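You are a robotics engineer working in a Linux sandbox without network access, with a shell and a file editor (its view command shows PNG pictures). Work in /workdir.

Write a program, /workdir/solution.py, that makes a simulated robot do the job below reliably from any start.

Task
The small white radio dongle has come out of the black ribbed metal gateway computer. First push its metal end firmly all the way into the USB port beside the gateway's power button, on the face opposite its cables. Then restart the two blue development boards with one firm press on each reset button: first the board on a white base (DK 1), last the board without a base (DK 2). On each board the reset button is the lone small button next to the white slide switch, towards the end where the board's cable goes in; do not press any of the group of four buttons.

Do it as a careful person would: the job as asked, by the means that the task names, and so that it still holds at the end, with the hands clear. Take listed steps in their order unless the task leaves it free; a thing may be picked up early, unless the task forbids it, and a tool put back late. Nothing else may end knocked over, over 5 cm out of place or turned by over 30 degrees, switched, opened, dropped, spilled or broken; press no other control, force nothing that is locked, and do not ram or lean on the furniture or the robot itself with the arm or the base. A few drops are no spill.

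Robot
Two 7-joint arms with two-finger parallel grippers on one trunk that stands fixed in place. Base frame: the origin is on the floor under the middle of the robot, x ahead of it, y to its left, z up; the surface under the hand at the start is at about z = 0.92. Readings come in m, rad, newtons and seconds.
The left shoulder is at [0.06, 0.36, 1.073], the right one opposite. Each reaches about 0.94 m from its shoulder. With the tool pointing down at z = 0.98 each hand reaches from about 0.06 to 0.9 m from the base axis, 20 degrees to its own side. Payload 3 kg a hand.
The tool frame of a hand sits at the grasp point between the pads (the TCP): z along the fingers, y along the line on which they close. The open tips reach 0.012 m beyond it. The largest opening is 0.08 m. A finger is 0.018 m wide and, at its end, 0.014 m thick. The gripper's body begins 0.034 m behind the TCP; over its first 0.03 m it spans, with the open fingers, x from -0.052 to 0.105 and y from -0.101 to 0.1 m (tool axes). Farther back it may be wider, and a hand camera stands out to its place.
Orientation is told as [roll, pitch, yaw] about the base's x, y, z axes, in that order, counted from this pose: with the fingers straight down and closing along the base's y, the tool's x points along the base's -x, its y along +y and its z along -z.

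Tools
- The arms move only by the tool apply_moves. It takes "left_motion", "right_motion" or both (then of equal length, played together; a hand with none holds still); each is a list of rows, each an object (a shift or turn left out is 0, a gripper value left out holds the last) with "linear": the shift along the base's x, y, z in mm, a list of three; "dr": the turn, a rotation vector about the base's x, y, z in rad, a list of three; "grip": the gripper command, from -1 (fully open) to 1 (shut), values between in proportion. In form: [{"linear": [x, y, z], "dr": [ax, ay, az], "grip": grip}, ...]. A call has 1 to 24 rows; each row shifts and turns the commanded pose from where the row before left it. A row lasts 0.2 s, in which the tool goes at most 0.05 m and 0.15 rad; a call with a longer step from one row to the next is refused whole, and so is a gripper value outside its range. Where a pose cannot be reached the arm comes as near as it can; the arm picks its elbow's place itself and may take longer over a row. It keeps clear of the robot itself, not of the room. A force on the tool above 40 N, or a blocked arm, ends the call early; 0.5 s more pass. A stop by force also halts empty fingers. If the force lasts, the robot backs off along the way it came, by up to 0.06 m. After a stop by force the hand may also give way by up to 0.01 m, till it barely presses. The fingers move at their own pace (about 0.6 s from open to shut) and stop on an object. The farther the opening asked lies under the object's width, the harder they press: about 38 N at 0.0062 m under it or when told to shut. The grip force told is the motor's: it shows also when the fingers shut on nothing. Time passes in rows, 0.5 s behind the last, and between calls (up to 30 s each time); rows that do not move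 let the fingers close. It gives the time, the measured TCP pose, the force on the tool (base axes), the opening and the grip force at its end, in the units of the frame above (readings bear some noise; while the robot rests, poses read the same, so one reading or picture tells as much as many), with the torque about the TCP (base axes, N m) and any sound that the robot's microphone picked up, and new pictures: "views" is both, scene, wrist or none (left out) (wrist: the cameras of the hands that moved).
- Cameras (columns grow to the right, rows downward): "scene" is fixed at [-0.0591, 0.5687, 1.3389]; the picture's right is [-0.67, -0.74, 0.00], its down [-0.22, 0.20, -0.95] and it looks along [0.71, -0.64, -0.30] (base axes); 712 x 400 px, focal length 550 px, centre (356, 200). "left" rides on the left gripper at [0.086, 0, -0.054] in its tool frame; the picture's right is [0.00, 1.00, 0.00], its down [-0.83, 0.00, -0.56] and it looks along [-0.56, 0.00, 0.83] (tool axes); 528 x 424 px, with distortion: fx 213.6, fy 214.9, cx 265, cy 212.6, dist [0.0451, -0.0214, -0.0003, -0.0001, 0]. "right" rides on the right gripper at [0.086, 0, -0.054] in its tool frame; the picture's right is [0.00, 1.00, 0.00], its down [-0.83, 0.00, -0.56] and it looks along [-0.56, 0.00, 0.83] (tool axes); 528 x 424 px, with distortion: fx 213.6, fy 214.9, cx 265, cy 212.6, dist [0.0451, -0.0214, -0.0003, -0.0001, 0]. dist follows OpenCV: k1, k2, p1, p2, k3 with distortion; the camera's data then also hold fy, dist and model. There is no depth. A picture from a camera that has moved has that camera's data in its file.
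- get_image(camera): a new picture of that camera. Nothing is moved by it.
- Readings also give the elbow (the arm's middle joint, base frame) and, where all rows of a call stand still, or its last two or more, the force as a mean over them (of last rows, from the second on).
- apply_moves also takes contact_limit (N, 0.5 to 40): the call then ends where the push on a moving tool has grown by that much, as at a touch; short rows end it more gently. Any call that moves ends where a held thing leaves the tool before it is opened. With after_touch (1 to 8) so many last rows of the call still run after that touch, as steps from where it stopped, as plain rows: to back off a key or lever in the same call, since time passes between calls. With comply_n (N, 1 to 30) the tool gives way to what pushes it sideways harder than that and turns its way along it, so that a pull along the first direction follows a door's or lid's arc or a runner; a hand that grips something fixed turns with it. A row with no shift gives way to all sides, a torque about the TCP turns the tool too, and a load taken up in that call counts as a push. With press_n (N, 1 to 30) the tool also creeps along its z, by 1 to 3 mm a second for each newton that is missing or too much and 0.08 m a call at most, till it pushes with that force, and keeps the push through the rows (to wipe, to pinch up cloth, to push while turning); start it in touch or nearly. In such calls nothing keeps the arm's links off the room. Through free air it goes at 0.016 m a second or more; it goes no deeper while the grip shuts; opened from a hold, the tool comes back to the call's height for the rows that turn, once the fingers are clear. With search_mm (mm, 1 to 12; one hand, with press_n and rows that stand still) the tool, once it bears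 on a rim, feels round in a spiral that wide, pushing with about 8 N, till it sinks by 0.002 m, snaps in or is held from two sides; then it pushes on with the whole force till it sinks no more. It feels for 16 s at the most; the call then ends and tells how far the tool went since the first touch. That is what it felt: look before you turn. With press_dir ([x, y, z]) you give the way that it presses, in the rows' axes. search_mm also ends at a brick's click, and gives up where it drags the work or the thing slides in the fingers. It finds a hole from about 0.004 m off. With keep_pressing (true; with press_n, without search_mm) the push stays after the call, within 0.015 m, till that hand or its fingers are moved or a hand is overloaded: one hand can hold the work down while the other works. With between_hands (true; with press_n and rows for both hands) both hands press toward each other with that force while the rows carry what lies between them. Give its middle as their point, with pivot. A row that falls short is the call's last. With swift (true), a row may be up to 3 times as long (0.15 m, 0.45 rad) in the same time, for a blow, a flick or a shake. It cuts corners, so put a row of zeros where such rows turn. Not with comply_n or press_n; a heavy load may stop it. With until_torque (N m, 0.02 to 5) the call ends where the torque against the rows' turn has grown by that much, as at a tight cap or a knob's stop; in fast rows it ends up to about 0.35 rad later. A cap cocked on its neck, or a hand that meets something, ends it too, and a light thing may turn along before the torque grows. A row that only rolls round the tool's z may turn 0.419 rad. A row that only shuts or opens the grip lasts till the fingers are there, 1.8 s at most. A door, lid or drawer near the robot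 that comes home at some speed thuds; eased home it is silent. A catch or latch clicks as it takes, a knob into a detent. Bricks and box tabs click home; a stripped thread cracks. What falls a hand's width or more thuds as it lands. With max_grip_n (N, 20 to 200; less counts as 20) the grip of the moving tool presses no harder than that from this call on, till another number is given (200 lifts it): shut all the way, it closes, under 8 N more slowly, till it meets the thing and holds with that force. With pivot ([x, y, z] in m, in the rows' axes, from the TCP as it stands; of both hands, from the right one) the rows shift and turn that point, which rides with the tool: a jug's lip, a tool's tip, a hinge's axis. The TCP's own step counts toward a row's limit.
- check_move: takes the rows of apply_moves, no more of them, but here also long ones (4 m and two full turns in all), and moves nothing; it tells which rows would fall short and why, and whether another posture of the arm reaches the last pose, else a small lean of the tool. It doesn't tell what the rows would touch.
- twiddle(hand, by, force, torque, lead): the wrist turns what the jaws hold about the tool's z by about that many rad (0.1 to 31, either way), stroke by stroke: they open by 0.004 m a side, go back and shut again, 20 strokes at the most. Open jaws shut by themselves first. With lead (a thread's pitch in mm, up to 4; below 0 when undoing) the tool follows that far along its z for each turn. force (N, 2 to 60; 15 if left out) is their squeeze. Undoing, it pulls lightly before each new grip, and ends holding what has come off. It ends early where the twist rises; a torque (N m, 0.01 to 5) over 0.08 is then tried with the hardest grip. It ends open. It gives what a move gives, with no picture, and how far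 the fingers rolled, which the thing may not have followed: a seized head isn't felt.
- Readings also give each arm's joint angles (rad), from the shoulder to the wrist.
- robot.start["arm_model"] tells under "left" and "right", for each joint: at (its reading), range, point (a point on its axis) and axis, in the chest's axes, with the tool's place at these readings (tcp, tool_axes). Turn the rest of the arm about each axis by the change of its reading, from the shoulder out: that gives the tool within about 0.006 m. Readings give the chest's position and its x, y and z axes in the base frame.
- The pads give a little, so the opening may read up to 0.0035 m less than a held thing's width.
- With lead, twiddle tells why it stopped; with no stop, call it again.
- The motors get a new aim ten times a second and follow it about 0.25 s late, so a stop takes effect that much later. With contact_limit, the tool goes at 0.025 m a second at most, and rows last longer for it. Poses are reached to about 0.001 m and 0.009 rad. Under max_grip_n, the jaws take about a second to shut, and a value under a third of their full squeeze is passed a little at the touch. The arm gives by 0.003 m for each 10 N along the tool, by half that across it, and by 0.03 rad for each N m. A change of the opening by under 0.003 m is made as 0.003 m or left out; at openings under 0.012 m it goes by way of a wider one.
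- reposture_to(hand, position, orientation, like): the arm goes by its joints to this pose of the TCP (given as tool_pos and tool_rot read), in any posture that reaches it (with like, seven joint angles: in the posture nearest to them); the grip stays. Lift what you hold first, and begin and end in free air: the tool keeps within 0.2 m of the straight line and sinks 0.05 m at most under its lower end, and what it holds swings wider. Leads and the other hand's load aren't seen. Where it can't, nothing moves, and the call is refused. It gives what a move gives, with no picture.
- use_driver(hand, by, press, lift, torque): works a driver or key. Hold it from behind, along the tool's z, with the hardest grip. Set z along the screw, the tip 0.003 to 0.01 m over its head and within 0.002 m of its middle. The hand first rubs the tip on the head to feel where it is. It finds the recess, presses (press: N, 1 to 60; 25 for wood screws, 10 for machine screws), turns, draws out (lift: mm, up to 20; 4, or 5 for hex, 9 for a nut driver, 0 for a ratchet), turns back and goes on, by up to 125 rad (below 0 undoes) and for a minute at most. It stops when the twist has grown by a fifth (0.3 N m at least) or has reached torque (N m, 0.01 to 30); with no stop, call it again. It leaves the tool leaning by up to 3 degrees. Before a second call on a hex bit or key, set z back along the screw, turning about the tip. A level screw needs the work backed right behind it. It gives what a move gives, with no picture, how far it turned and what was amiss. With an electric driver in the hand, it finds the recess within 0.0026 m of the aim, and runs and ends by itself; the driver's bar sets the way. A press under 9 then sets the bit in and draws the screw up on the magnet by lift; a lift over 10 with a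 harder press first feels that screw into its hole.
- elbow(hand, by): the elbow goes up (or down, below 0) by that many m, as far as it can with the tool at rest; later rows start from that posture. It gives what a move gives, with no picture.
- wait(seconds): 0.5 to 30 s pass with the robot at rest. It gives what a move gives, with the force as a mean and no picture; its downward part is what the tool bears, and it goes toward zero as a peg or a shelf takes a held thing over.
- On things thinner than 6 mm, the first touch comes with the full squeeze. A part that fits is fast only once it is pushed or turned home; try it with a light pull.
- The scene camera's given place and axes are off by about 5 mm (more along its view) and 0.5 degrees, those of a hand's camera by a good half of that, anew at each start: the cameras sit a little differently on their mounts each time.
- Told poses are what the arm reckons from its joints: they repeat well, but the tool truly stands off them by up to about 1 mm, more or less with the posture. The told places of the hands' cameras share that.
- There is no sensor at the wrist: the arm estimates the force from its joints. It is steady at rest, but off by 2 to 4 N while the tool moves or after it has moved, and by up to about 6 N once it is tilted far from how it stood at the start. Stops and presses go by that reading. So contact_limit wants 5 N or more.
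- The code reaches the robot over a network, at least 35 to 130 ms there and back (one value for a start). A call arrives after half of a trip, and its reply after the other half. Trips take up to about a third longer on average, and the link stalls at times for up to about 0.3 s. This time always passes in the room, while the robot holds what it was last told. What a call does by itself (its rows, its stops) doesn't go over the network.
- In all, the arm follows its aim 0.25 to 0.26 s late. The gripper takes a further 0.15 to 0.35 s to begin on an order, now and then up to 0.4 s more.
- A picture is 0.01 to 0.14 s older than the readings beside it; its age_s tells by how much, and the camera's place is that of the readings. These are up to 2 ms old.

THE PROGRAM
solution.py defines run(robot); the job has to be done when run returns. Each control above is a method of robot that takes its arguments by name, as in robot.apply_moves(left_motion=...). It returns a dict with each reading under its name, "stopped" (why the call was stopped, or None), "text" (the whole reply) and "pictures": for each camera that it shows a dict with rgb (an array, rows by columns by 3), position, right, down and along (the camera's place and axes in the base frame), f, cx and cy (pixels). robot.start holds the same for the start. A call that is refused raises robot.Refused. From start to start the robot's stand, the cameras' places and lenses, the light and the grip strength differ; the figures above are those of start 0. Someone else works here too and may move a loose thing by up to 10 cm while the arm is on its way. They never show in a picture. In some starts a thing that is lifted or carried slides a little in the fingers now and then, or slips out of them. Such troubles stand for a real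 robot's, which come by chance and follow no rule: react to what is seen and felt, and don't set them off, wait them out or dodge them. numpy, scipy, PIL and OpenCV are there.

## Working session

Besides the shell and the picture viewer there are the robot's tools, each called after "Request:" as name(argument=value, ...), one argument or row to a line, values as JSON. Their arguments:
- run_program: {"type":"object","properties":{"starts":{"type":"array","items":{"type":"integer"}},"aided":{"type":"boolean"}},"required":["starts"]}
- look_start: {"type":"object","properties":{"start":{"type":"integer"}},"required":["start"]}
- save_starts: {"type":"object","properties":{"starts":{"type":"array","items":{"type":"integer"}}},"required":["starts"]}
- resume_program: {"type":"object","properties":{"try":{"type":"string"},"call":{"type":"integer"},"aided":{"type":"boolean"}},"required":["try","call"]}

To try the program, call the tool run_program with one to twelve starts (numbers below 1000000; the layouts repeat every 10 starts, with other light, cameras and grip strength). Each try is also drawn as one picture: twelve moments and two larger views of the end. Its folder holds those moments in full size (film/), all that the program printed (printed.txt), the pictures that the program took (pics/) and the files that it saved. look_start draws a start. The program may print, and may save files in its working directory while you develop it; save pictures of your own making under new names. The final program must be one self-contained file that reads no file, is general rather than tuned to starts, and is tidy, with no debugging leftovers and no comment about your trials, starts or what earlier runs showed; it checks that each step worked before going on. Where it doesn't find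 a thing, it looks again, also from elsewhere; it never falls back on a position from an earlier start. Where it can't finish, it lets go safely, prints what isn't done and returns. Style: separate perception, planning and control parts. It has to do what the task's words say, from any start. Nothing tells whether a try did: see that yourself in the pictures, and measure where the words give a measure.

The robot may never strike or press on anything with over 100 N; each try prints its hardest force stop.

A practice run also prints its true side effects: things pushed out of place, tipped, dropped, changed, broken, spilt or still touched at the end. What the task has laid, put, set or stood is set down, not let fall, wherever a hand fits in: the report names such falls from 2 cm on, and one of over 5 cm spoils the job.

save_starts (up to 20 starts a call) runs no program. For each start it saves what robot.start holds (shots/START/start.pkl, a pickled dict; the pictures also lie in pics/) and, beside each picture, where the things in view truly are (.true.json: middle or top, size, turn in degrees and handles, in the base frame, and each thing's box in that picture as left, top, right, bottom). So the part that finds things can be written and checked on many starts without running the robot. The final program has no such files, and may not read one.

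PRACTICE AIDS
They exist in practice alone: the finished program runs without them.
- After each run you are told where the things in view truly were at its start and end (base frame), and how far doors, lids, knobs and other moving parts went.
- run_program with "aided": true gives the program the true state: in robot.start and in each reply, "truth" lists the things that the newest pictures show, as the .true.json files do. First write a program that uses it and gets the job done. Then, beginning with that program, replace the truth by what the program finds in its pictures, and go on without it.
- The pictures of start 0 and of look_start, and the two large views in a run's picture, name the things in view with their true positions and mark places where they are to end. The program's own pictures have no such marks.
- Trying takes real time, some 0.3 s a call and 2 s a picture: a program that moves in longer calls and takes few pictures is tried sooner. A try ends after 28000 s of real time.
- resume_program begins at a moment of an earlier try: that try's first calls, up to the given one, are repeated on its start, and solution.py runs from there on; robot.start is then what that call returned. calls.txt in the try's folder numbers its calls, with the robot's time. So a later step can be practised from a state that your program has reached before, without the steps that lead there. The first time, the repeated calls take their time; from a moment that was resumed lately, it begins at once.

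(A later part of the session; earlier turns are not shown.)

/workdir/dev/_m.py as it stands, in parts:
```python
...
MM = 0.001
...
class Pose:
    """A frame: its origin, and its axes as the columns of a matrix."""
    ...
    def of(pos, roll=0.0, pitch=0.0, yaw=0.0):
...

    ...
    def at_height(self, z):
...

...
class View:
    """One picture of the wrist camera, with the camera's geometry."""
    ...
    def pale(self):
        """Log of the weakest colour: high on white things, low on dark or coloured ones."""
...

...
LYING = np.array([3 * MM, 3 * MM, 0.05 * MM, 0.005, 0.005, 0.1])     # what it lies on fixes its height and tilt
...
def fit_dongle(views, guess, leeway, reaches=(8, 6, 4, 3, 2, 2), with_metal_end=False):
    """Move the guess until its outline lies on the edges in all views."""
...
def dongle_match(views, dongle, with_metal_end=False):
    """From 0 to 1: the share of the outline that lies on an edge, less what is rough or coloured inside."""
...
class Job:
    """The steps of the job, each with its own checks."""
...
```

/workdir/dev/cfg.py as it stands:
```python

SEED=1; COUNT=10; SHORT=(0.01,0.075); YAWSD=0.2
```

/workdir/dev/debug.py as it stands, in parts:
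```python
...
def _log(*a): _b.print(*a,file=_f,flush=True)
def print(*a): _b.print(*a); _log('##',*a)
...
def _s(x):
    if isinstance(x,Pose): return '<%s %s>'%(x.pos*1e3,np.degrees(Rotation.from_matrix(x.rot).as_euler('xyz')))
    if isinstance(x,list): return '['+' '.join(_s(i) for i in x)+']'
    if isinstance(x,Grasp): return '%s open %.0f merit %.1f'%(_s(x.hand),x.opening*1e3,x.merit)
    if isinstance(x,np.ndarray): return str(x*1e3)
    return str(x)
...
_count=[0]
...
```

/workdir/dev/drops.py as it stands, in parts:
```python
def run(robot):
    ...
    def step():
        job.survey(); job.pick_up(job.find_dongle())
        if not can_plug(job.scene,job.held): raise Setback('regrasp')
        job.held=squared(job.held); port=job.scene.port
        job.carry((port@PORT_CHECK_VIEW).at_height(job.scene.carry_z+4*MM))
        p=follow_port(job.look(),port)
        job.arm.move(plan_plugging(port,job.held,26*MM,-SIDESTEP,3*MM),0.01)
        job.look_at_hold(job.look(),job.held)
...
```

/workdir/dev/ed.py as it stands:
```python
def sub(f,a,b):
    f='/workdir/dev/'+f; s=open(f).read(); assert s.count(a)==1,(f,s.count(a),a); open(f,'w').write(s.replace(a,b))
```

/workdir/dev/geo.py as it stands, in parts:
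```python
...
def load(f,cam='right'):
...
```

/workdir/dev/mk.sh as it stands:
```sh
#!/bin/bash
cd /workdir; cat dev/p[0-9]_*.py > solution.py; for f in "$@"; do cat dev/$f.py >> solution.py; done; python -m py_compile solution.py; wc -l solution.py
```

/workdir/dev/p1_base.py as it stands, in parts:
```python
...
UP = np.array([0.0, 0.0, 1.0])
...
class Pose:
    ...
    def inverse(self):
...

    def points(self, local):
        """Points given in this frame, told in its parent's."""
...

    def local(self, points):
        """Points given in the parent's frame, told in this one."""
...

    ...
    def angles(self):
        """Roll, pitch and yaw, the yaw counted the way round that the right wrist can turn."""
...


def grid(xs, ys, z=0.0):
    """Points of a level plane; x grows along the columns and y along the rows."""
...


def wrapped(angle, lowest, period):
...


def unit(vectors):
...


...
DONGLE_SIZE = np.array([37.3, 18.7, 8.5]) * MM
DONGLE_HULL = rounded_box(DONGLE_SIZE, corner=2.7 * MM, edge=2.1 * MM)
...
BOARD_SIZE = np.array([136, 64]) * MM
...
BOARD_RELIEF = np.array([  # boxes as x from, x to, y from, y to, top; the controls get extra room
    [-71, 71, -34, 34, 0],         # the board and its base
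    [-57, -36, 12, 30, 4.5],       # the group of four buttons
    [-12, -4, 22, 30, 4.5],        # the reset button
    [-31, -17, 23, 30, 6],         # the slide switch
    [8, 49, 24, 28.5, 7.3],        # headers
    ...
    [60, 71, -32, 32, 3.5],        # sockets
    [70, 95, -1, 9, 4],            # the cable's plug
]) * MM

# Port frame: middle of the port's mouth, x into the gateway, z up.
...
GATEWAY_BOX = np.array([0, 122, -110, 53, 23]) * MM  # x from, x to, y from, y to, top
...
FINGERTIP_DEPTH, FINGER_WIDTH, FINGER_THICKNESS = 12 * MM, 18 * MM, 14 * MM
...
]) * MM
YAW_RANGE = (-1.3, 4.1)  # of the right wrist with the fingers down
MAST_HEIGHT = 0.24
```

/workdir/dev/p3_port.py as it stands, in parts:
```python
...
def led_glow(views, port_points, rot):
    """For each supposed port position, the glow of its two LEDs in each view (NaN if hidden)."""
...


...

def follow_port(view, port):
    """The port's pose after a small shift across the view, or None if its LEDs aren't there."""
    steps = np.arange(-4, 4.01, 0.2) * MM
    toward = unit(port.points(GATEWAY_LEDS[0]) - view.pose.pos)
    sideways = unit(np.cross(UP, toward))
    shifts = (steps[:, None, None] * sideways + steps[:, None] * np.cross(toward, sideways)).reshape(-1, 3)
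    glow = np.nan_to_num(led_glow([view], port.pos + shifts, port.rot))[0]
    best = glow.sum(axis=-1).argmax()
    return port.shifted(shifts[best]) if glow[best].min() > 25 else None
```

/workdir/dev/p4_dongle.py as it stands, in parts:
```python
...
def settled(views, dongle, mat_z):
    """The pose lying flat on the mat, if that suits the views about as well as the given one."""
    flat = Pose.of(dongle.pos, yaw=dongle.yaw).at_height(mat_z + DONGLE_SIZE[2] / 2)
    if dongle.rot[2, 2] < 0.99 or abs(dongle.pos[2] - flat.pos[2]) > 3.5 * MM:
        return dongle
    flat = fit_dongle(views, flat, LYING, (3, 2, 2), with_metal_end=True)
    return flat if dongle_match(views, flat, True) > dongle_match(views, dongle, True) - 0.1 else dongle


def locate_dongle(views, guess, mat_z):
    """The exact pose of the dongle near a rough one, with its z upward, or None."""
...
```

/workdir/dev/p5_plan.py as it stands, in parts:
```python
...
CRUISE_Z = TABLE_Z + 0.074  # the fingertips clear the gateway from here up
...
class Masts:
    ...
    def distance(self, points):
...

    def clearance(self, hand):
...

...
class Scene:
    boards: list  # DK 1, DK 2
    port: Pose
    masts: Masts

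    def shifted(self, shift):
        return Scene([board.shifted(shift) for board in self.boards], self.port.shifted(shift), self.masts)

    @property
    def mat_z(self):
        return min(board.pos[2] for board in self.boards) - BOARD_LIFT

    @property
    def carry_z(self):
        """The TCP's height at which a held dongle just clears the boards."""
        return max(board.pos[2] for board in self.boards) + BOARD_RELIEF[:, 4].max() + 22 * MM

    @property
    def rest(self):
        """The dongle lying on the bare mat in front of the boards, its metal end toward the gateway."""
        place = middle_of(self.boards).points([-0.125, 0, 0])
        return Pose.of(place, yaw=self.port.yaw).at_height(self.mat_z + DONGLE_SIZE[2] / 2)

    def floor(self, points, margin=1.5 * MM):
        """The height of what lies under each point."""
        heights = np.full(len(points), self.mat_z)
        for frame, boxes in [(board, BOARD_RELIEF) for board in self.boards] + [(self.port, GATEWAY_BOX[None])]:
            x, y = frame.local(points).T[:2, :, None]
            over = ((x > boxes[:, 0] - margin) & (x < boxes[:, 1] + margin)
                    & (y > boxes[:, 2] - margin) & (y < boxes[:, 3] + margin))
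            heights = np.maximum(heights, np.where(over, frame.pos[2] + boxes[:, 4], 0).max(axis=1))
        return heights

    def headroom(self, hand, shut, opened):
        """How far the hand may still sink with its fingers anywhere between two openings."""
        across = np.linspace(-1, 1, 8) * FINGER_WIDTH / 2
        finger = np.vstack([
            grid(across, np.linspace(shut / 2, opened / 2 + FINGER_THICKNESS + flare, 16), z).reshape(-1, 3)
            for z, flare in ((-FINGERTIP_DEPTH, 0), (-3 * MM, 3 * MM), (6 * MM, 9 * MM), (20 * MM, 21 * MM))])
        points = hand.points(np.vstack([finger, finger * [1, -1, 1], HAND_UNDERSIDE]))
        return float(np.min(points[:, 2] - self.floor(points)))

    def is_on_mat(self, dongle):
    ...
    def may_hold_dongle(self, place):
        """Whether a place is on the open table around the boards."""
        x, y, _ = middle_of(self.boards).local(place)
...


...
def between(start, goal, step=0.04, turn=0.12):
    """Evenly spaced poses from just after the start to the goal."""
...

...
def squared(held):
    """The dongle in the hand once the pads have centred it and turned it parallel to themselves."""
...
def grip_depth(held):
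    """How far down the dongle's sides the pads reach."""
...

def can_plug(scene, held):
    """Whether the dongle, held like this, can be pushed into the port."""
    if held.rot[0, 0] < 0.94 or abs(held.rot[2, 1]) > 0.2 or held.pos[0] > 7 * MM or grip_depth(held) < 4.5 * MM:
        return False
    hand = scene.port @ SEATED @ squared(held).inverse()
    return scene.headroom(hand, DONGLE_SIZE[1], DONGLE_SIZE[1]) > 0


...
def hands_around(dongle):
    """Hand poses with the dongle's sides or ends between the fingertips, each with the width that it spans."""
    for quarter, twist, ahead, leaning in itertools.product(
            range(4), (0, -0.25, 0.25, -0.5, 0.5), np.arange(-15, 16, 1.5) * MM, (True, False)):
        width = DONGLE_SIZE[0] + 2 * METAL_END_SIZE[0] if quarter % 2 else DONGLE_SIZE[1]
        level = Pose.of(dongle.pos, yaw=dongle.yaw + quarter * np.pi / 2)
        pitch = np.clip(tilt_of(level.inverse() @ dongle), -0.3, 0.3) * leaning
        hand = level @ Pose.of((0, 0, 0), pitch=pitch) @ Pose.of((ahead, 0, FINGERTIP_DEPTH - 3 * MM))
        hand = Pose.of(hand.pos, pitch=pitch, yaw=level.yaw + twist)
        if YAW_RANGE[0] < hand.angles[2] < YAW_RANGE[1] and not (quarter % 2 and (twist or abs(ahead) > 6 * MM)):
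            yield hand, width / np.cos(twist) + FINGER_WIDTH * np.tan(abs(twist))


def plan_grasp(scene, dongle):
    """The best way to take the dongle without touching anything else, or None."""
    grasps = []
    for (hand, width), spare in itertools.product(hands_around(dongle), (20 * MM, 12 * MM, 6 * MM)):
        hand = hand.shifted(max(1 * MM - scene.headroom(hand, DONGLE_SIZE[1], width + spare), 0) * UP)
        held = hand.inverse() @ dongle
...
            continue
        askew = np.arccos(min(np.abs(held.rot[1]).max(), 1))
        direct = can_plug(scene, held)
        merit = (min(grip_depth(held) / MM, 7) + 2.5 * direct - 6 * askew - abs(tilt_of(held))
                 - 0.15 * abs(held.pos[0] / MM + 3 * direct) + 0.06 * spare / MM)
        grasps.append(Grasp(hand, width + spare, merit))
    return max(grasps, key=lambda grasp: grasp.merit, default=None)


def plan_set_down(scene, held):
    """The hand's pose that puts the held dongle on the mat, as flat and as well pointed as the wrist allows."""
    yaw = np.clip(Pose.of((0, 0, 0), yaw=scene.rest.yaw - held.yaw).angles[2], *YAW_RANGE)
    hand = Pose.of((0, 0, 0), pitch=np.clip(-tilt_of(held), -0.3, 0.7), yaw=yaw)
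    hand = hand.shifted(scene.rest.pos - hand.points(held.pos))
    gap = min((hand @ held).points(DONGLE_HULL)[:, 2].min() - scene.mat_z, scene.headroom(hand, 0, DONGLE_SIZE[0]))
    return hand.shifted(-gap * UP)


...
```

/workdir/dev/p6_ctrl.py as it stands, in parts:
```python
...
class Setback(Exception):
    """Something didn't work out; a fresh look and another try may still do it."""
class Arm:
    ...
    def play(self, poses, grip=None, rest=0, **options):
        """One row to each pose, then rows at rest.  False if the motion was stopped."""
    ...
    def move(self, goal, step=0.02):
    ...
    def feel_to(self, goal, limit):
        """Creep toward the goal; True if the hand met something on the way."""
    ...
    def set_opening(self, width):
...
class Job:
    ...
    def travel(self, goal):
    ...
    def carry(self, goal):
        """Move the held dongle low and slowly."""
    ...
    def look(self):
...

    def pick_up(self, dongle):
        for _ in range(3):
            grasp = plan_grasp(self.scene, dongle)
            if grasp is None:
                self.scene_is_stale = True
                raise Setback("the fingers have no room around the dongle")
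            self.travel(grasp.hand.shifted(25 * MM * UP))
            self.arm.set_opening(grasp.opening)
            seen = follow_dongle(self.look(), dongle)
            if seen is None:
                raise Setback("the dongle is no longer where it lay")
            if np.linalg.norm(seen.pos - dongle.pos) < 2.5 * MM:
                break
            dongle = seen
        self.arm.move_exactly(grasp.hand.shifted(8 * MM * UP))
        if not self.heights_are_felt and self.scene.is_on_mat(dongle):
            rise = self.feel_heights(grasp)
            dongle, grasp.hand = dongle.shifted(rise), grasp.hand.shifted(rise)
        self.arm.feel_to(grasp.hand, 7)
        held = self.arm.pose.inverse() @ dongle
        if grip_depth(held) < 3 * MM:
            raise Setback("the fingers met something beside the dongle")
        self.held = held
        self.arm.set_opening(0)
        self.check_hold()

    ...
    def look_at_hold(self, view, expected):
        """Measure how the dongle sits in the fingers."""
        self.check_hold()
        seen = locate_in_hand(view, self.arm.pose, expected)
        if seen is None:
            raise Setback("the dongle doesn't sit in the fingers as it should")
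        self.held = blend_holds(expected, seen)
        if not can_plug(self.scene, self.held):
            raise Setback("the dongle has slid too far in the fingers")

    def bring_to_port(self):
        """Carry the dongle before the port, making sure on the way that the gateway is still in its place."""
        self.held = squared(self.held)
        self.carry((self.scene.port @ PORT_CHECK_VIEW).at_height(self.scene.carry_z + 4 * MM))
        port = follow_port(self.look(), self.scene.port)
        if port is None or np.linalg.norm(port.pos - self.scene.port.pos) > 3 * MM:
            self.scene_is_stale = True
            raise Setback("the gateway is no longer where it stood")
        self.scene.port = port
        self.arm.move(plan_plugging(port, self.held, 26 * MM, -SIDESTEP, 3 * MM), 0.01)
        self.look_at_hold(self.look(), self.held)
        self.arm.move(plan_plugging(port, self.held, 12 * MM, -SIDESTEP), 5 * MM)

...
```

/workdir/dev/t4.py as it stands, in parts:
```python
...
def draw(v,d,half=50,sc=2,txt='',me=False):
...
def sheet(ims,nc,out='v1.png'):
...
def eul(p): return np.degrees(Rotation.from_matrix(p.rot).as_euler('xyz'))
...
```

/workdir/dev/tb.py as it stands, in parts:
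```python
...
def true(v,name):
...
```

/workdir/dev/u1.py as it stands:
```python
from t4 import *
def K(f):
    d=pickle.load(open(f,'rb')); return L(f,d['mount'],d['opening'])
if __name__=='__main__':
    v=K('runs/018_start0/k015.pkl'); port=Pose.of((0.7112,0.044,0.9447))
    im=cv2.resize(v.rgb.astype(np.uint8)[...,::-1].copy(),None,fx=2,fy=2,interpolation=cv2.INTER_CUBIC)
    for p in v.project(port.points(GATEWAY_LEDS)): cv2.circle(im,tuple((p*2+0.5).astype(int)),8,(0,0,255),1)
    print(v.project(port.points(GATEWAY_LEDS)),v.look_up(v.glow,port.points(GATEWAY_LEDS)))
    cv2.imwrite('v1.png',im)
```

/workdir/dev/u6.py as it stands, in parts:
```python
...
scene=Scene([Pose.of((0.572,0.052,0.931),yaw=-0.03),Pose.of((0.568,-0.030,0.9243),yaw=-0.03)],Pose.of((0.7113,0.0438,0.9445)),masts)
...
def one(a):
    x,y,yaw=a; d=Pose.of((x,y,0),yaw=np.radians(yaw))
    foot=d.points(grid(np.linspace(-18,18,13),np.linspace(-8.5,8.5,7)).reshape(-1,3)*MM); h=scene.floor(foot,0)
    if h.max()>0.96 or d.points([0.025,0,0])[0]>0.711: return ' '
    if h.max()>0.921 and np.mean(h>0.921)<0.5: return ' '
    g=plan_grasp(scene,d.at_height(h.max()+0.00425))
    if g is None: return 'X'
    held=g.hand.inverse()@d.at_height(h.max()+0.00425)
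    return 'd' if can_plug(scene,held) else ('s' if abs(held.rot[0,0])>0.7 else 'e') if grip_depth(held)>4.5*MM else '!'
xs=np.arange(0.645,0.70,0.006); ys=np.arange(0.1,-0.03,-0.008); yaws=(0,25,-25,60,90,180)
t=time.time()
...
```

View /workdir/v1.png

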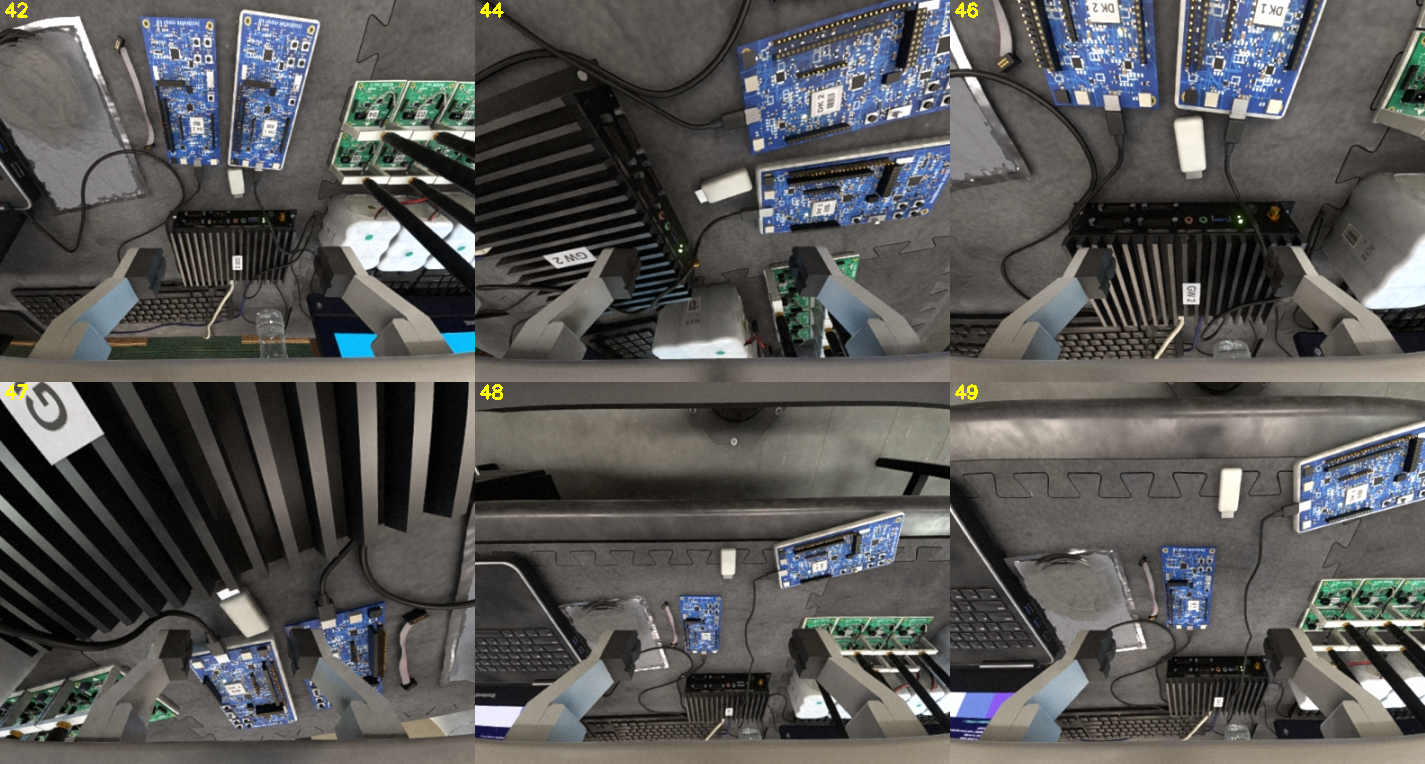

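```bash
cd /workdir/dev; cat > u7.py <<'E'
from u1 import *
import re
def cases(runs):
  for run in runs:
    pics=[]
    for l in open(f'runs/{run}/log.txt'):
        m=re.match(r'  pic (k\d+)',l)
        if m: pics.append(m.group(1))
        if '> locate_dongle <' in l:
            n=[float(x) for x in re.findall(r'-?\d+\.\d*',l)]
            yield run,pics[-3],[K(f'runs/{run}/{p}.pkl') for p in pics[-3:]],Pose.of(np.array(n[:3])*MM,*np.radians(n[3:]))
if __name__=='__main__':
  ims=[]
  for run,k,V,d in cases(sys.argv[1:]):
    T=true(V[0],'radio dongle')
    if abs(d.rot[2,2])>0.9999: continue
    f=fit_dongle(V,Pose.of(d.pos,yaw=d.yaw).at_height(0.9245),LYING,(4,3,2,2),True)
    print(run,k,T['centre'],T['tilt'],d.pos*1e3,eul(d),'free',[round(dongle_match([v],d,True),2) for v in V],'flat',[round(dongle_match([v],f,True),2) for v in V])
    if d.pos[2]<0.93: ims+=[draw(v,p,40,2,k,True) for p in (d,f) for v in V]
  sheet(ims,6)
E
python u7.py 023_start30 023_start19 021_start2
```

```text
023_start30 k018 [0.537, 0.045, 0.94] 103 [537.   43.8 940.3] [ -1.9 -13.8   7.4] free [0.86, 0.79, 0.81] flat [-0.32, 0.01, 0.12]
023_start30 k024 [0.591, 0.05, 0.941] 88 [590.6  49.1 941.1] [-17.8   1.7   4.7] free [0.66, 0.87, 0.81] flat [-0.59, 0.05, 0.16]
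023_start30 k044 [0.664, 0.038, 0.924] 90 [664.4  37.4 925.7] [22.8  1.8  3.2] free [0.67, 0.65, 0.76] flat [0.37, 0.65, 0.86]
023_start30 k062 [0.664, 0.038, 0.924] 90 [664.3  37.3 927.5] [-0.9  4.   3.5] free [0.69, 0.6, 0.61] flat [0.2, 0.52, 0.83]
023_start30 k074 [0.668, 0.04, 0.924] 90 [669.7  39.5 924.6] [10.9  1.6  7.8] free [0.81, 0.53, 0.78] flat [0.87, 0.49, 0.77]
023_start19 k044 [0.561, -0.079, 0.924] 90 [561.  -79.8 926.2] [-25.4   0.7   6.5] free [0.9, 0.62, 0.66] flat [0.77, 0.79, 0.87]
023_start19 k075 [0.522, -0.068, 0.924] 90 [521.5 -68.7 927.3] [-26.    1.5   0.9] free [0.92, 0.54, 0.66] flat [0.55, 0.89, 0.92]
021_start2 k018 [0.551, -0.05, 0.94] 87 [551.7 -49.2 940.8] [-17.4   3.2   6.2] free [0.71, 0.89, 0.86] flat [-0.39, -0.1, -0.01]
021_start2 k030 [0.507, -0.069, 0.943] 90 [506.8 -68.9 943.9] [-0.9  0.9 -2.9] free [0.9, 0.81, 0.73] flat [-0.57, -0.11, 0.07]
```

View /workdir/v1.png

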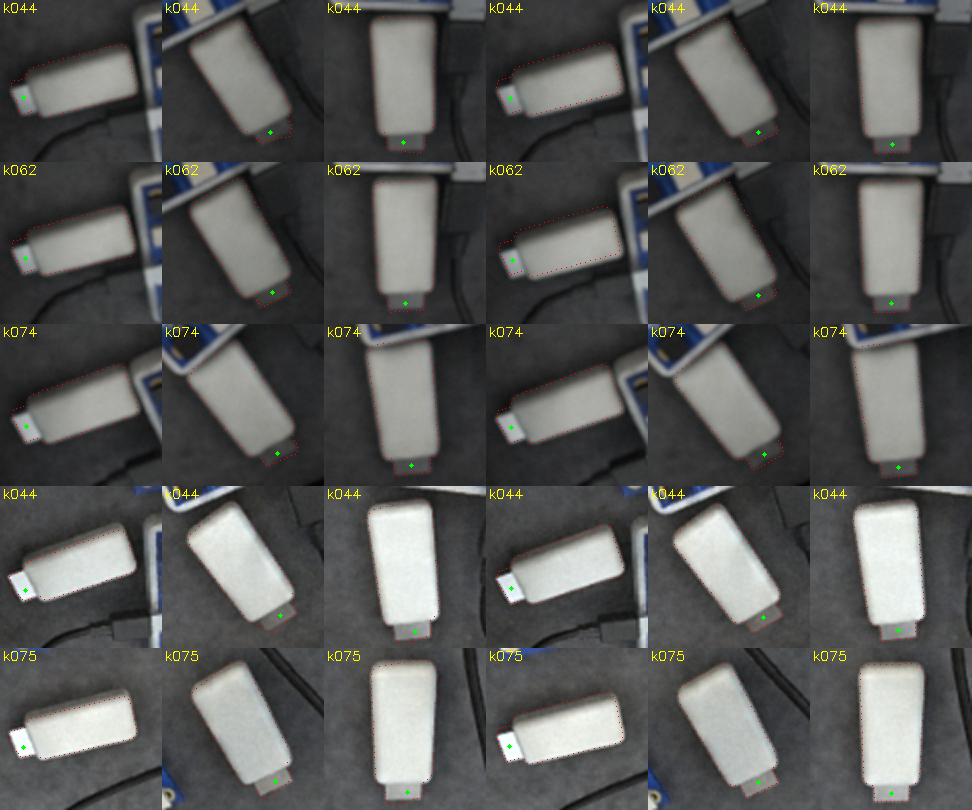

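```bash
cd /workdir/dev; python - <<'E'
from ed import sub
sub('p4_dongle.py','''    if dongle.rot[2, 2] < 0.99 or abs(dongle.pos[2] - flat.pos[2]) > 3.5 * MM:
        return dongle
    flat = fit_dongle(views, flat, LYING, (3, 2, 2), with_metal_end=True)
    return flat if dongle_match(views, flat, True) > dongle_match(views, dongle, True) - 0.1 else dongle
''','''    if abs(dongle.pos[2] - flat.pos[2]) > 5 * MM or abs(dongle.rot[2, 0]) > 0.12:
        return dongle
    flat = fit_dongle(views, flat, LYING, (4, 3, 2, 2), with_metal_end=True)
    return flat if dongle_match(views, flat, True) > max(dongle_match(views, dongle, True) - 0.3, 0.4) else dongle
''')
s=open('p3_port.py').read(); a=s.index('def follow_port(')
open('p3_port.py','w').write(s[:a]+'''def port_is_in_place(view, port):
    """Whether at least one of its LEDs shines where it should; a cable may hang before the other."""
    shifts = np.array(list(itertools.product(np.arange(-2, 2.1, 0.5), repeat=3))) * MM
    return bool(np.any(np.nan_to_num(led_glow([view], port.pos + shifts, port.rot)) > 25))
''')
sub('debug.py','follow_port','port_is_in_place')
sub('debug.py','plan_set_down','plan_set_down plan_slide')
sub('debug.py','pick_up','pick_up slide_clear')
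sub('debug.py','if isinstance(x,list)','if isinstance(x,(list,tuple))')
sub('drops.py','p=follow_port(job.look(),port)','port_is_in_place(job.look(),port)')
sub('p6_ctrl.py','''        port = follow_port(self.look(), self.scene.port)
        if port is None or np.linalg.norm(port.pos - self.scene.port.pos) > 3 * MM:
            self.scene_is_stale = True
            raise Setback("the gateway is no longer where it stood")
        self.scene.port = port
''','''        if not port_is_in_place(self.look(), port):
            self.scene_is_stale = True
            raise Setback("the gateway is no longer where it stood")
''')
sub('p6_ctrl.py','''        self.held = squared(self.held)
        self.carry((self.scene.port @''','''        port, self.held = self.scene.port, squared(self.held)
        self.carry((port @''')
sub('p1_base.py','''    [70, 95, -1, 9, 4],            # the cable's plug
]) * MM
''','''    [70, 92, -1, 9, 4],            # the cable's plug
]) * MM
CABLE_BOX = np.array([88, 150, 1, 9, 4]) * MM  # where the cable runs on from the plug
''')
sub('p1_base.py','''YAW_RANGE =''','''CAMERA_PLACE = np.array([-86, 0, 54]) * MM
YAW_RANGE =''')
sub('p5_plan.py','''    def floor(self, points, margin=1.5 * MM):
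        """The height of what lies under each point."""
        heights = np.full(len(points), self.mat_z)
        for frame, boxes in [(board, BOARD_RELIEF) for board in self.boards] + [(self.port, GATEWAY_BOX[None])]:
''','''    @property
    def bay(self):
        """The free place before the gateway, between the two cables."""
        ends = np.mean([board.points([BOARD_SIZE[0] / 2, CABLE_BOX[2:4].mean(), 0]) for board in self.boards], axis=0)
        place = self.port.points(self.port.local(ends) * [0.45, 1, 0])
        return Pose.of(place, yaw=self.port.yaw).at_height(self.mat_z + DONGLE_SIZE[2] / 2)

    def floor(self, points, with_cables=True, margin=1.5 * MM):
        """The height of what lies under each point."""
        heights = np.full(len(points), self.mat_z)
        relief = np.vstack([BOARD_RELIEF, CABLE_BOX]) if with_cables else BOARD_RELIEF
        for frame, boxes in [(board, relief) for board in self.boards] + [(self.port, GATEWAY_BOX[None])]:
''')
sub('p5_plan.py','def headroom(self, hand, shut, opened):','def headroom(self, hand, shut, opened, with_cables=True):')
sub('p5_plan.py','''        return float(np.min(points[:, 2] - self.floor(points)))
''','''        return float(np.min(points[:, 2] - self.floor(points, with_cables)))

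    def suits(self, hand):
        """Whether the wrist can turn so far, the antennas are spared and the camera looks past the gateway."""
        return (YAW_RANGE[0] < hand.angles[2] < YAW_RANGE[1] and self.masts.clearance(hand) > 5 * MM
                and self.port.local(hand.points(CAMERA_PLACE))[0] < -0.02)

    def catches_cable(self, hand, opening):
        """Whether a cable may run between the fingers, and would be lifted with what they hold."""
        course = grid(np.linspace(*CABLE_BOX[:2], 20), CABLE_BOX[2:4] + [-2 * MM, 6 * MM]).reshape(-1, 3)
        x, y, _ = np.abs(hand.local(np.vstack([board.points(course) for board in self.boards]))).T
        return bool(np.any((x < FINGER_WIDTH / 2 + 3 * MM) & (y < opening / 2 + 3 * MM)))
''')
sub('p5_plan.py','''        return abs(x) < 0.3 and abs(y) < 0.22 and self.port.local(place)[0] < 0 and self.masts.distance(place) > 0.02
''','''        return (abs(x) < 0.3 and -0.14 + 0.3 * max(x, 0) < y < 0.2
                and self.port.local(place)[0] < 0 and self.masts.distance(place) > 0.02)
''')
sub('p5_plan.py','''def can_plug(scene, held):
    """Whether the dongle, held like this, can be pushed into the port."""
    if held.rot[0, 0] < 0.94 or abs(held.rot[2, 1]) > 0.2 or held.pos[0] > 7 * MM or grip_depth(held) < 4.5 * MM:
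        return False
''','''def can_plug(scene, held, slack=0.0):
    """Whether the dongle, held like this give or take the slack, can be pushed into the port."""
    if held.rot[0, 0] < 0.94 or abs(held.rot[2, 1]) > 0.2:
        return False
    if abs(held.pos[0] + 1 * MM) > 6 * MM + slack or grip_depth(held) < 4.5 * MM - slack:
        return False
''')
sub('p5_plan.py','DONGLE_SIZE[1], DONGLE_SIZE[1]) > 0','DONGLE_SIZE[1], DONGLE_SIZE[1], with_cables=False) > 0')
sub('p6_ctrl.py','''        if not can_plug(self.scene, self.held):
            raise Setback("the dongle has slid''','''        if not can_plug(self.scene, self.held, slack=2 * MM):
            raise Setback("the dongle has slid''')
sub('p6_ctrl.py','''            if not can_plug(self.scene, self.held):
                raise Setback("the dongle has to be''','''            if not can_plug(self.scene, self.held, slack=1 * MM):
                raise Setback("the dongle has to be''')
sub('p5_plan.py','''        hand = Pose.of(hand.pos, pitch=pitch, yaw=level.yaw + twist)
        if YAW_RANGE[0] < hand.angles[2] < YAW_RANGE[1] and not (quarter % 2 and (twist or abs(ahead) > 6 * MM)):
            yield hand, width''','''        if not (quarter % 2 and (twist or abs(ahead) > 6 * MM)):
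            hand = Pose.of(hand.pos, pitch=pitch, yaw=level.yaw + twist)
            yield hand, width''')
sub('p5_plan.py','''        hand = hand.shifted(max(1 * MM - scene.headroom(hand, DONGLE_SIZE[1], width + spare), 0) * UP)
        held = hand.inverse() @ dongle
        if grip_depth(held) < 3.5 * MM or scene.masts.clearance(hand) < 5 * MM:
            continue
''','''        if not scene.suits(hand) or scene.catches_cable(hand, width + spare):
            continue
        hand = hand.shifted(max(1 * MM - scene.headroom(hand, DONGLE_SIZE[1], width + spare), 0) * UP)
        held = hand.inverse() @ dongle
        if grip_depth(held) < 3.5 * MM:
            continue
''')
sub('p5_plan.py','''def plan_set_down(''','''def plan_slide(scene, dongle):
    """Where the shut fingertips go onto the dongle, and where they slide it to be clear of everything; or None."""
    goal = min((scene.bay, scene.rest), key=lambda place: np.linalg.norm(place.pos - dongle.pos))
    turn = wrapped(goal.yaw - dongle.yaw, -np.pi / 2, np.pi)
    slides = []
    for along, across, yaw, share in itertools.product(
            np.arange(-12, 13, 3) * MM, np.arange(-12, 13, 3) * MM, np.arange(-0.8, 1.7, 0.4), (1, 0.5, 0)):
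        start = Pose.of(dongle.points([along, across, DONGLE_SIZE[2] / 2]) + FINGERTIP_DEPTH * UP, yaw=yaw)
        carried = Pose.of(goal.pos, yaw=dongle.yaw + share * turn) @ Pose.of(dongle.pos, yaw=dongle.yaw).inverse()
        end = (carried @ start).at_height(scene.mat_z + DONGLE_SIZE[2] + FINGERTIP_DEPTH)
        if all(scene.suits(hand) and scene.headroom(hand, 0, 0, with_cables=False) > 1 * MM for hand in (start, end)):
            cost = np.hypot(along, across) / MM + 12 * (1 - share) * abs(turn) + abs(yaw)
            slides.append((cost + 4 * (scene.headroom(start, 0, 0) < 0), start, end))
    return min(slides, key=lambda slide: slide[0])[1:] if slides else None


def plan_set_down(''')
sub('p6_ctrl.py','''            if grasp is None:
                self.scene_is_stale = True
                raise Setback("the fingers have no room around the dongle")
''','''            if grasp is None:
                self.slide_clear(dongle)
                raise Setback("the fingers had no room around the dongle")
''')
sub('p6_ctrl.py','''    def pick_up(self, dongle):''','''    def slide_clear(self, dongle):
        """Slide the dongle under the shut fingertips to a free place."""
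        slide = plan_slide(self.scene, dongle)
        if slide is None:
            self.scene_is_stale = True
            return
        start, end = slide
        over = start.at_height(dongle.points(DONGLE_HULL)[:, 2].max() + FINGERTIP_DEPTH + 2.5 * MM)
        beside = over.shifted(unit((end.pos - start.pos) * [1, 1, 0]) * 12 * MM)  # from there a cable is moved aside
        beside = beside.shifted(max(1.5 * MM - self.scene.headroom(beside, 0, 0, with_cables=False), 0) * UP)
        self.travel(beside.shifted(20 * MM * UP))
        self.arm.set_opening(0)
        self.arm.feel_to(beside, 7)
        self.arm.move(over, 4 * MM)
        self.arm.feel_to(start.shifted(-6 * MM * UP), 6)
        level = end.at_height(self.arm.aim.pos[2])
        self.arm.play([self.arm.aim] * 4 + between(self.arm.aim, level, 3 * MM, 0.08), press_n=6)
        self.arm.aim = self.arm.pose
        self.arm.move(self.arm.aim.at_height(CRUISE_Z))
        self.dongle_near = end.pos

    def pick_up(self, dongle):''')
sub('u6.py',"if g is None: return 'X'","if g is None: return 'X' if plan_slide(scene,d.at_height(h.max()+0.00425)) is None else '~'")
sub('u6.py',"scene.floor(foot,0)","scene.floor(foot,False,0)")
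sub('u6.py',"np.arange(0.645,0.70,0.006)","np.arange(0.662,0.70,0.008)")
sub('u6.py',"np.arange(0.1,-0.03,-0.008)","np.arange(0.1,-0.03,-0.011)")
E
python u6.py; cat > u8.py <<'E'
from u1 import *
for st in (6,9,10,11,13):
    m=np.load(f'dev/mount{st}.npy'); R=f'runs/017_start{st}/'
    for tag in 'def':
        V=[L(R+f'{tag}{i}.pkl',m) for i in range(3)]; T=true(V[0],'radio dongle')
        d=locate_dongle(V,Pose.of(T['centre'],yaw=np.radians(T['yaw']+90)),0.9203); print(st,tag,T['centre'],T['tilt'],d.pos*1e3,eul(d))
E
python u8.py
```

```text
0.100 ~sd   | ~~ss  | ~sdd  | ssss~ | ddss~ | ~sss 
0.089 ~~~   | ~~ss  | ~~~~  | ~~~~~ | ds~~~ | ~~~s 
0.078 ~~~   |  ~~~  |  ~~~  |  ~~~~ | ~~~~~ | ~~~~ 
0.067   ~   |    ~  |  ~~~  |    ~~ |   ~~~ |   ~~ 
0.056       |    ~  |    ~  |   ~~~ |   ~~~ |    ~ 
0.045       |   ~~  |    ~  |   ~~~ |   ~~~ |    ~ 
0.034 ~~~   |  ~~~  |   ~~  |  ~~~~ |   ~~~ | ~~~~ 
0.023 ~~~   |  ~~s  |  ~~~  | ~~s~~ | ~~~~~ | ~~~~ 
0.012 ddd   | dddd  | dddd  | ~~~~~ | ~~~~~ | ssss 
0.001 ~~~   | sss~  | ~~ss  | ~~~~~ | ~~~~~ | ~~~~ 
-0.010 ~~~   |   ~~  | ~~~~  |   ~~~ |  ~~~~ | ~~~~ 
-0.021       |   ~~  |   ~~  |   ~~~ |  ~~~~ |    ~ 
172.80743861198425
0.9136583805084229
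6 d [0.381, -0.05, 0.924] 90 [380.17 -49.47 924.54] [-0.07  0.09 -0.16]
6 e [0.496, -0.065, 0.942] 108 [494.6  -64.98 941.76] [ -0.33 -18.16  -3.67]
6 f [0.555, -0.071, 0.943] 90 [553.93 -70.44 942.49] [ 0.62 -0.33 -1.45]
9 d [0.331, -0.05, 0.924] 90 [329.99 -51.03 924.54] [-0.04  0.1   0.02]
9 e [0.477, -0.034, 0.939] 88 [476.15 -34.95 938.76] [ 2.54  2.04 -8.87]
9 f [0.492, -0.066, 0.942] 90 [490.62 -67.29 942.36] [-25.46   0.15  -1.37]
10 d [0.431, 0.05, 0.924] 90 [432.22  49.11 924.56] [-0.05  0.01  0.02]
10 e [0.618, 0.04, 0.941] 81 [618.54  38.78 941.64] [-0.59  9.37  0.23]
10 f [0.525, 0.029, 0.936] 94 [526.1   28.3  936.96] [-2.68 -3.02 -7.44]
11 d [0.331, -0.05, 0.924] 90 [331.9  -48.84 924.56] [ 0.03 -0.    0.19]
11 e [0.558, -0.068, 0.931] 69 [558.15 -66.89 931.44] [ 3.1  21.75 -6.27]
11 f [0.564, -0.061, 0.924] 90 [564.63 -59.69 924.57] [0.02 0.05 8.02]
13 d [0.381, 0.0, 0.924] 90 [381.76  -0.72 924.58] [ 0.02 -0.06  0.04]
13 e [0.57, 0.002, 0.937] 96 [570.6    1.77 938.35] [  0.99  -4.86 -12.3 ]
13 f [0.434, -0.002, 0.929] 90 [434.42  -2.6  930.21] [-30.26   0.95  61.84]
```

```bash
cd /workdir; cat > dev/age.py <<'E'

_look0=Job.look
def _look2(self):
    a=_look0(self)
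    if _count[0]<15:
        self.robot.wait(seconds=1); o=self.robot.get_image(camera='right'); b=View(o['pictures']['right'],self.arm.opening,self.mount)
        win=cv2.createHanningWindow((300,240),cv2.CV_32F)
        s,_=cv2.phaseCorrelate(a.pale[20:260,114:414].copy(),b.pale[20:260,114:414].copy(),win)
        _log('  AGE px %.2f %.2f told'%s,(b.told.pos-a.told.pos)*1e3,Rotation.from_matrix(a.told.rot.T@b.told.rot).as_rotvec()*1e3)
    return a
Job.look=_look2
E
echo 'SEED=1; COUNT=8; SHORT=(0.01,0.055); YAWSD=0.25' > dev/cfg.py; dev/mk.sh debug cfg age drops
```

```text
1467 solution.py
```

Request:
run_program(
  starts=[33,18],
  aided=true,
)

```text
start 33: the program ran to its end; ended at 273 s after 197 calls; force stops 1, the hardest at 40 N; side effects: none; picture: runs/024_start33/film.png
truly, at the start (base frame, m): radio dongle middle [0.381, 0.0, 0.924], turned -90.0 degrees; gateway front port middle [0.662, -0.006, 0.944], turned -90.0 degrees; left board reset button middle [0.515, 0.028, 0.934], slid to -0.0 (shut 0.0, open 0.001); right board reset button middle [0.511, -0.054, 0.927], slid to -0.0 (shut 0.0, open 0.001); antenna middle [0.593, 0.219, 1.052], turned -90.0 degrees; antenna middle [0.593, 0.168, 1.052], turned -90.0 degrees; antenna middle [0.594, 0.271, 1.053], turned -90.0 degrees; antenna middle [0.592, 0.116, 1.053], turned -90.0 degrees; antenna middle [0.543, 0.22, 1.052], turned -90.0 degrees; antenna middle [0.542, 0.168, 1.053], turned -90.0 degrees; antenna middle [0.543, 0.271, 1.052], turned -90.0 degrees; laptop escape key middle [0.585, -0.305, 0.948], slid to -0.0 (shut 0.0, open 0.002); antenna middle [0.542, 0.117, 1.052], turned -90.0 degrees; laptop network plug middle [0.651, -0.316, 0.936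], turned 90.0 degrees; link cable middle [0.696, -0.184, 0.925]; antistatic bag middle [0.557, -0.222, 0.929], turned -90.0 degrees
truly, at the end (base frame, m): radio dongle middle [0.622, -0.033, 0.924], turned -112.0 degrees; antenna middle [0.542, 0.117, 1.052], turned -90.0 degrees; pack 02 battery plug middle [0.522, 0.378, 1.032], turned -179.0 degrees; antenna middle [0.592, 0.116, 1.053], turned -90.0 degrees; antenna middle [0.542, 0.168, 1.053], turned -90.0 degrees; ribbon cable connector middle [0.468, -0.134, 0.923], turned -35.0 degrees; development board middle [0.522, 0.003, 0.929], turned -91.0 degrees; development board middle [0.518, -0.08, 0.926], turned -92.0 degrees; pack 01 battery plug middle [0.504, 0.45, 0.99], turned -174.0 degrees; ribbon cable middle [0.516, -0.128, 0.922]; battery lead middle [0.514, 0.368, 0.997]; antenna middle [0.593, 0.168, 1.052], turned -90.0 degrees; ribbon cable connector middle [0.564, -0.132, 0.923], turned -65.0 degrees; board plug middle [0.605, 0.005, 0.932], turned 89.0 degrees; board plug middle [0.598, -0.078, 0.925], turned 88.0 degrees; antenna middle [0.543, 0.271, 1.052], turned -90.0 degrees
truly, parts that move: left board reset button slides from 0 (shut) to 1 (open) mm: -0 at the start, -0 to -0 on the way, -0 at the end; right board reset button slides from 0 (shut) to 1 (open) mm: -0 at the start, -0 to -0 on the way, -0 at the end; laptop escape key slides from 0 (shut) to 2 (open) mm: -0 at the start, -0 to -0 on the way, -0 at the end; laptop lid turns from 0 (shut) to 135 (open) degrees: 113.5 at the start, 113.5 to 113.5 on the way, 113.5 at the end; laptop refresh key slides from 0 (shut) to 2 (open) mm: -0 at the start, -0 to -0 on the way, -0 at the end; right board switch slides from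 0 (shut) to 5 (open) mm: 5 at the start, 5 to 5 on the way, 5 at the end; left board switch slides from 0 (shut) to 5 (open) mm: 5 at the start, 5 to 5 on the way, 5 at the end; right board third button slides from 0 (shut) to 1 (open) mm: -0 at the start, -0 to -0 on the way, -0 at the end
0 ok 80; 1 FAILED 187;

start 18: the program ran to its end; ended at 271 s after 193 calls; force stops 0; side effects: none; picture: runs/024_start18/film.png
truly, at the start (base frame, m): radio dongle middle [0.431, 0.05, 0.924], turned -90.0 degrees; gateway front port middle [0.712, 0.044, 0.944], turned -90.0 degrees; antenna middle [0.593, 0.321, 1.052], turned -90.0 degrees; antenna middle [0.593, 0.27, 1.052], turned -90.0 degrees; antenna middle [0.644, 0.321, 1.053], turned -90.0 degrees; antenna middle [0.643, 0.269, 1.052], turned -90.0 degrees; antenna middle [0.592, 0.218, 1.053], turned -90.0 degrees; pack 02 battery plug middle [0.572, 0.428, 1.032], turned -179.0 degrees; antenna middle [0.643, 0.218, 1.052], turned -90.0 degrees; battery lead middle [0.564, 0.418, 0.997]; antenna middle [0.592, 0.167, 1.052], turned -90.0 degrees; antenna middle [0.642, 0.166, 1.053], turned -90.0 degrees; battery lead middle [0.671, 0.341, 0.96]; sensor node middle [0.574, 0.321, 0.94], turned -90.0 degrees; laptop escape key middle [0.635, -0.255, 0.948], slid to -0.0 (shut 0.0, open 0.002); battery pack middle [0.614, 0.408, 0.949], turned -90.0 degrees
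truly, at the end (base frame, m): radio dongle middle [0.675, 0.03, 0.924], turned -90.0 degrees; gateway front port middle [0.712, 0.044, 0.944], turned -90.0 degrees; pack 02 battery plug middle [0.572, 0.428, 1.032], turned -179.0 degrees; ribbon cable connector middle [0.518, -0.084, 0.923], turned -35.0 degrees; development board middle [0.568, -0.03, 0.926], turned -92.0 degrees; ribbon cable middle [0.566, -0.078, 0.922]; antenna middle [0.592, 0.167, 1.052], turned -90.0 degrees; battery lead middle [0.564, 0.418, 0.997]; development board middle [0.572, 0.052, 0.929], turned -92.0 degrees; pack 01 battery plug middle [0.554, 0.5, 0.99], turned -174.0 degrees; antenna middle [0.593, 0.321, 1.052], turned -90.0 degrees; ribbon cable connector middle [0.614, -0.082, 0.923], turned -65.0 degrees; antistatic bag middle [0.607, -0.172, 0.929], turned -90.0 degrees; antenna middle [0.642, 0.166, 1.053], turned -90.0 degrees; antenna middle [0.593, 0.27, 1.052], turned -90.0 degrees; antenna middle [0.592, 0.218, 1.053], turned -90.0 degrees
truly, parts that move: laptop escape key slides from 0 (shut) to 2 (open) mm: -0 at the start, -0 to -0 on the way, -0 at the end; laptop refresh key slides from 0 (shut) to 2 (open) mm: -0 at the start, -0 to -0 on the way, -0 at the end; laptop space key slides from 0 (shut) to 2 (open) mm: -0 at the start, -0 to -0 on the way, -0 at the end; laptop lid turns from 0 (shut) to 135 (open) degrees: 113.5 at the start, 113.5 to 113.5 on the way, 113.5 at the end; left board reset button slides from 0 (shut) to 1 (open) mm: -0 at the start, -0 to -0 on the way, -0 at the end; right board reset button slides from 0 (shut) to 1 (open) mm: -0 at the start, -0 to -0 on the way, -0 at the end; right board switch slides from 0 (shut) to 5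 (open) mm: 5 at the start, 5 to 5 on the way, 5 at the end; right board third button slides from 0 (shut) to 1 (open) mm: -0 at the start, -0 to -0 on the way, -0 at the end
0 ok 84; 1 FAILED 179;
```

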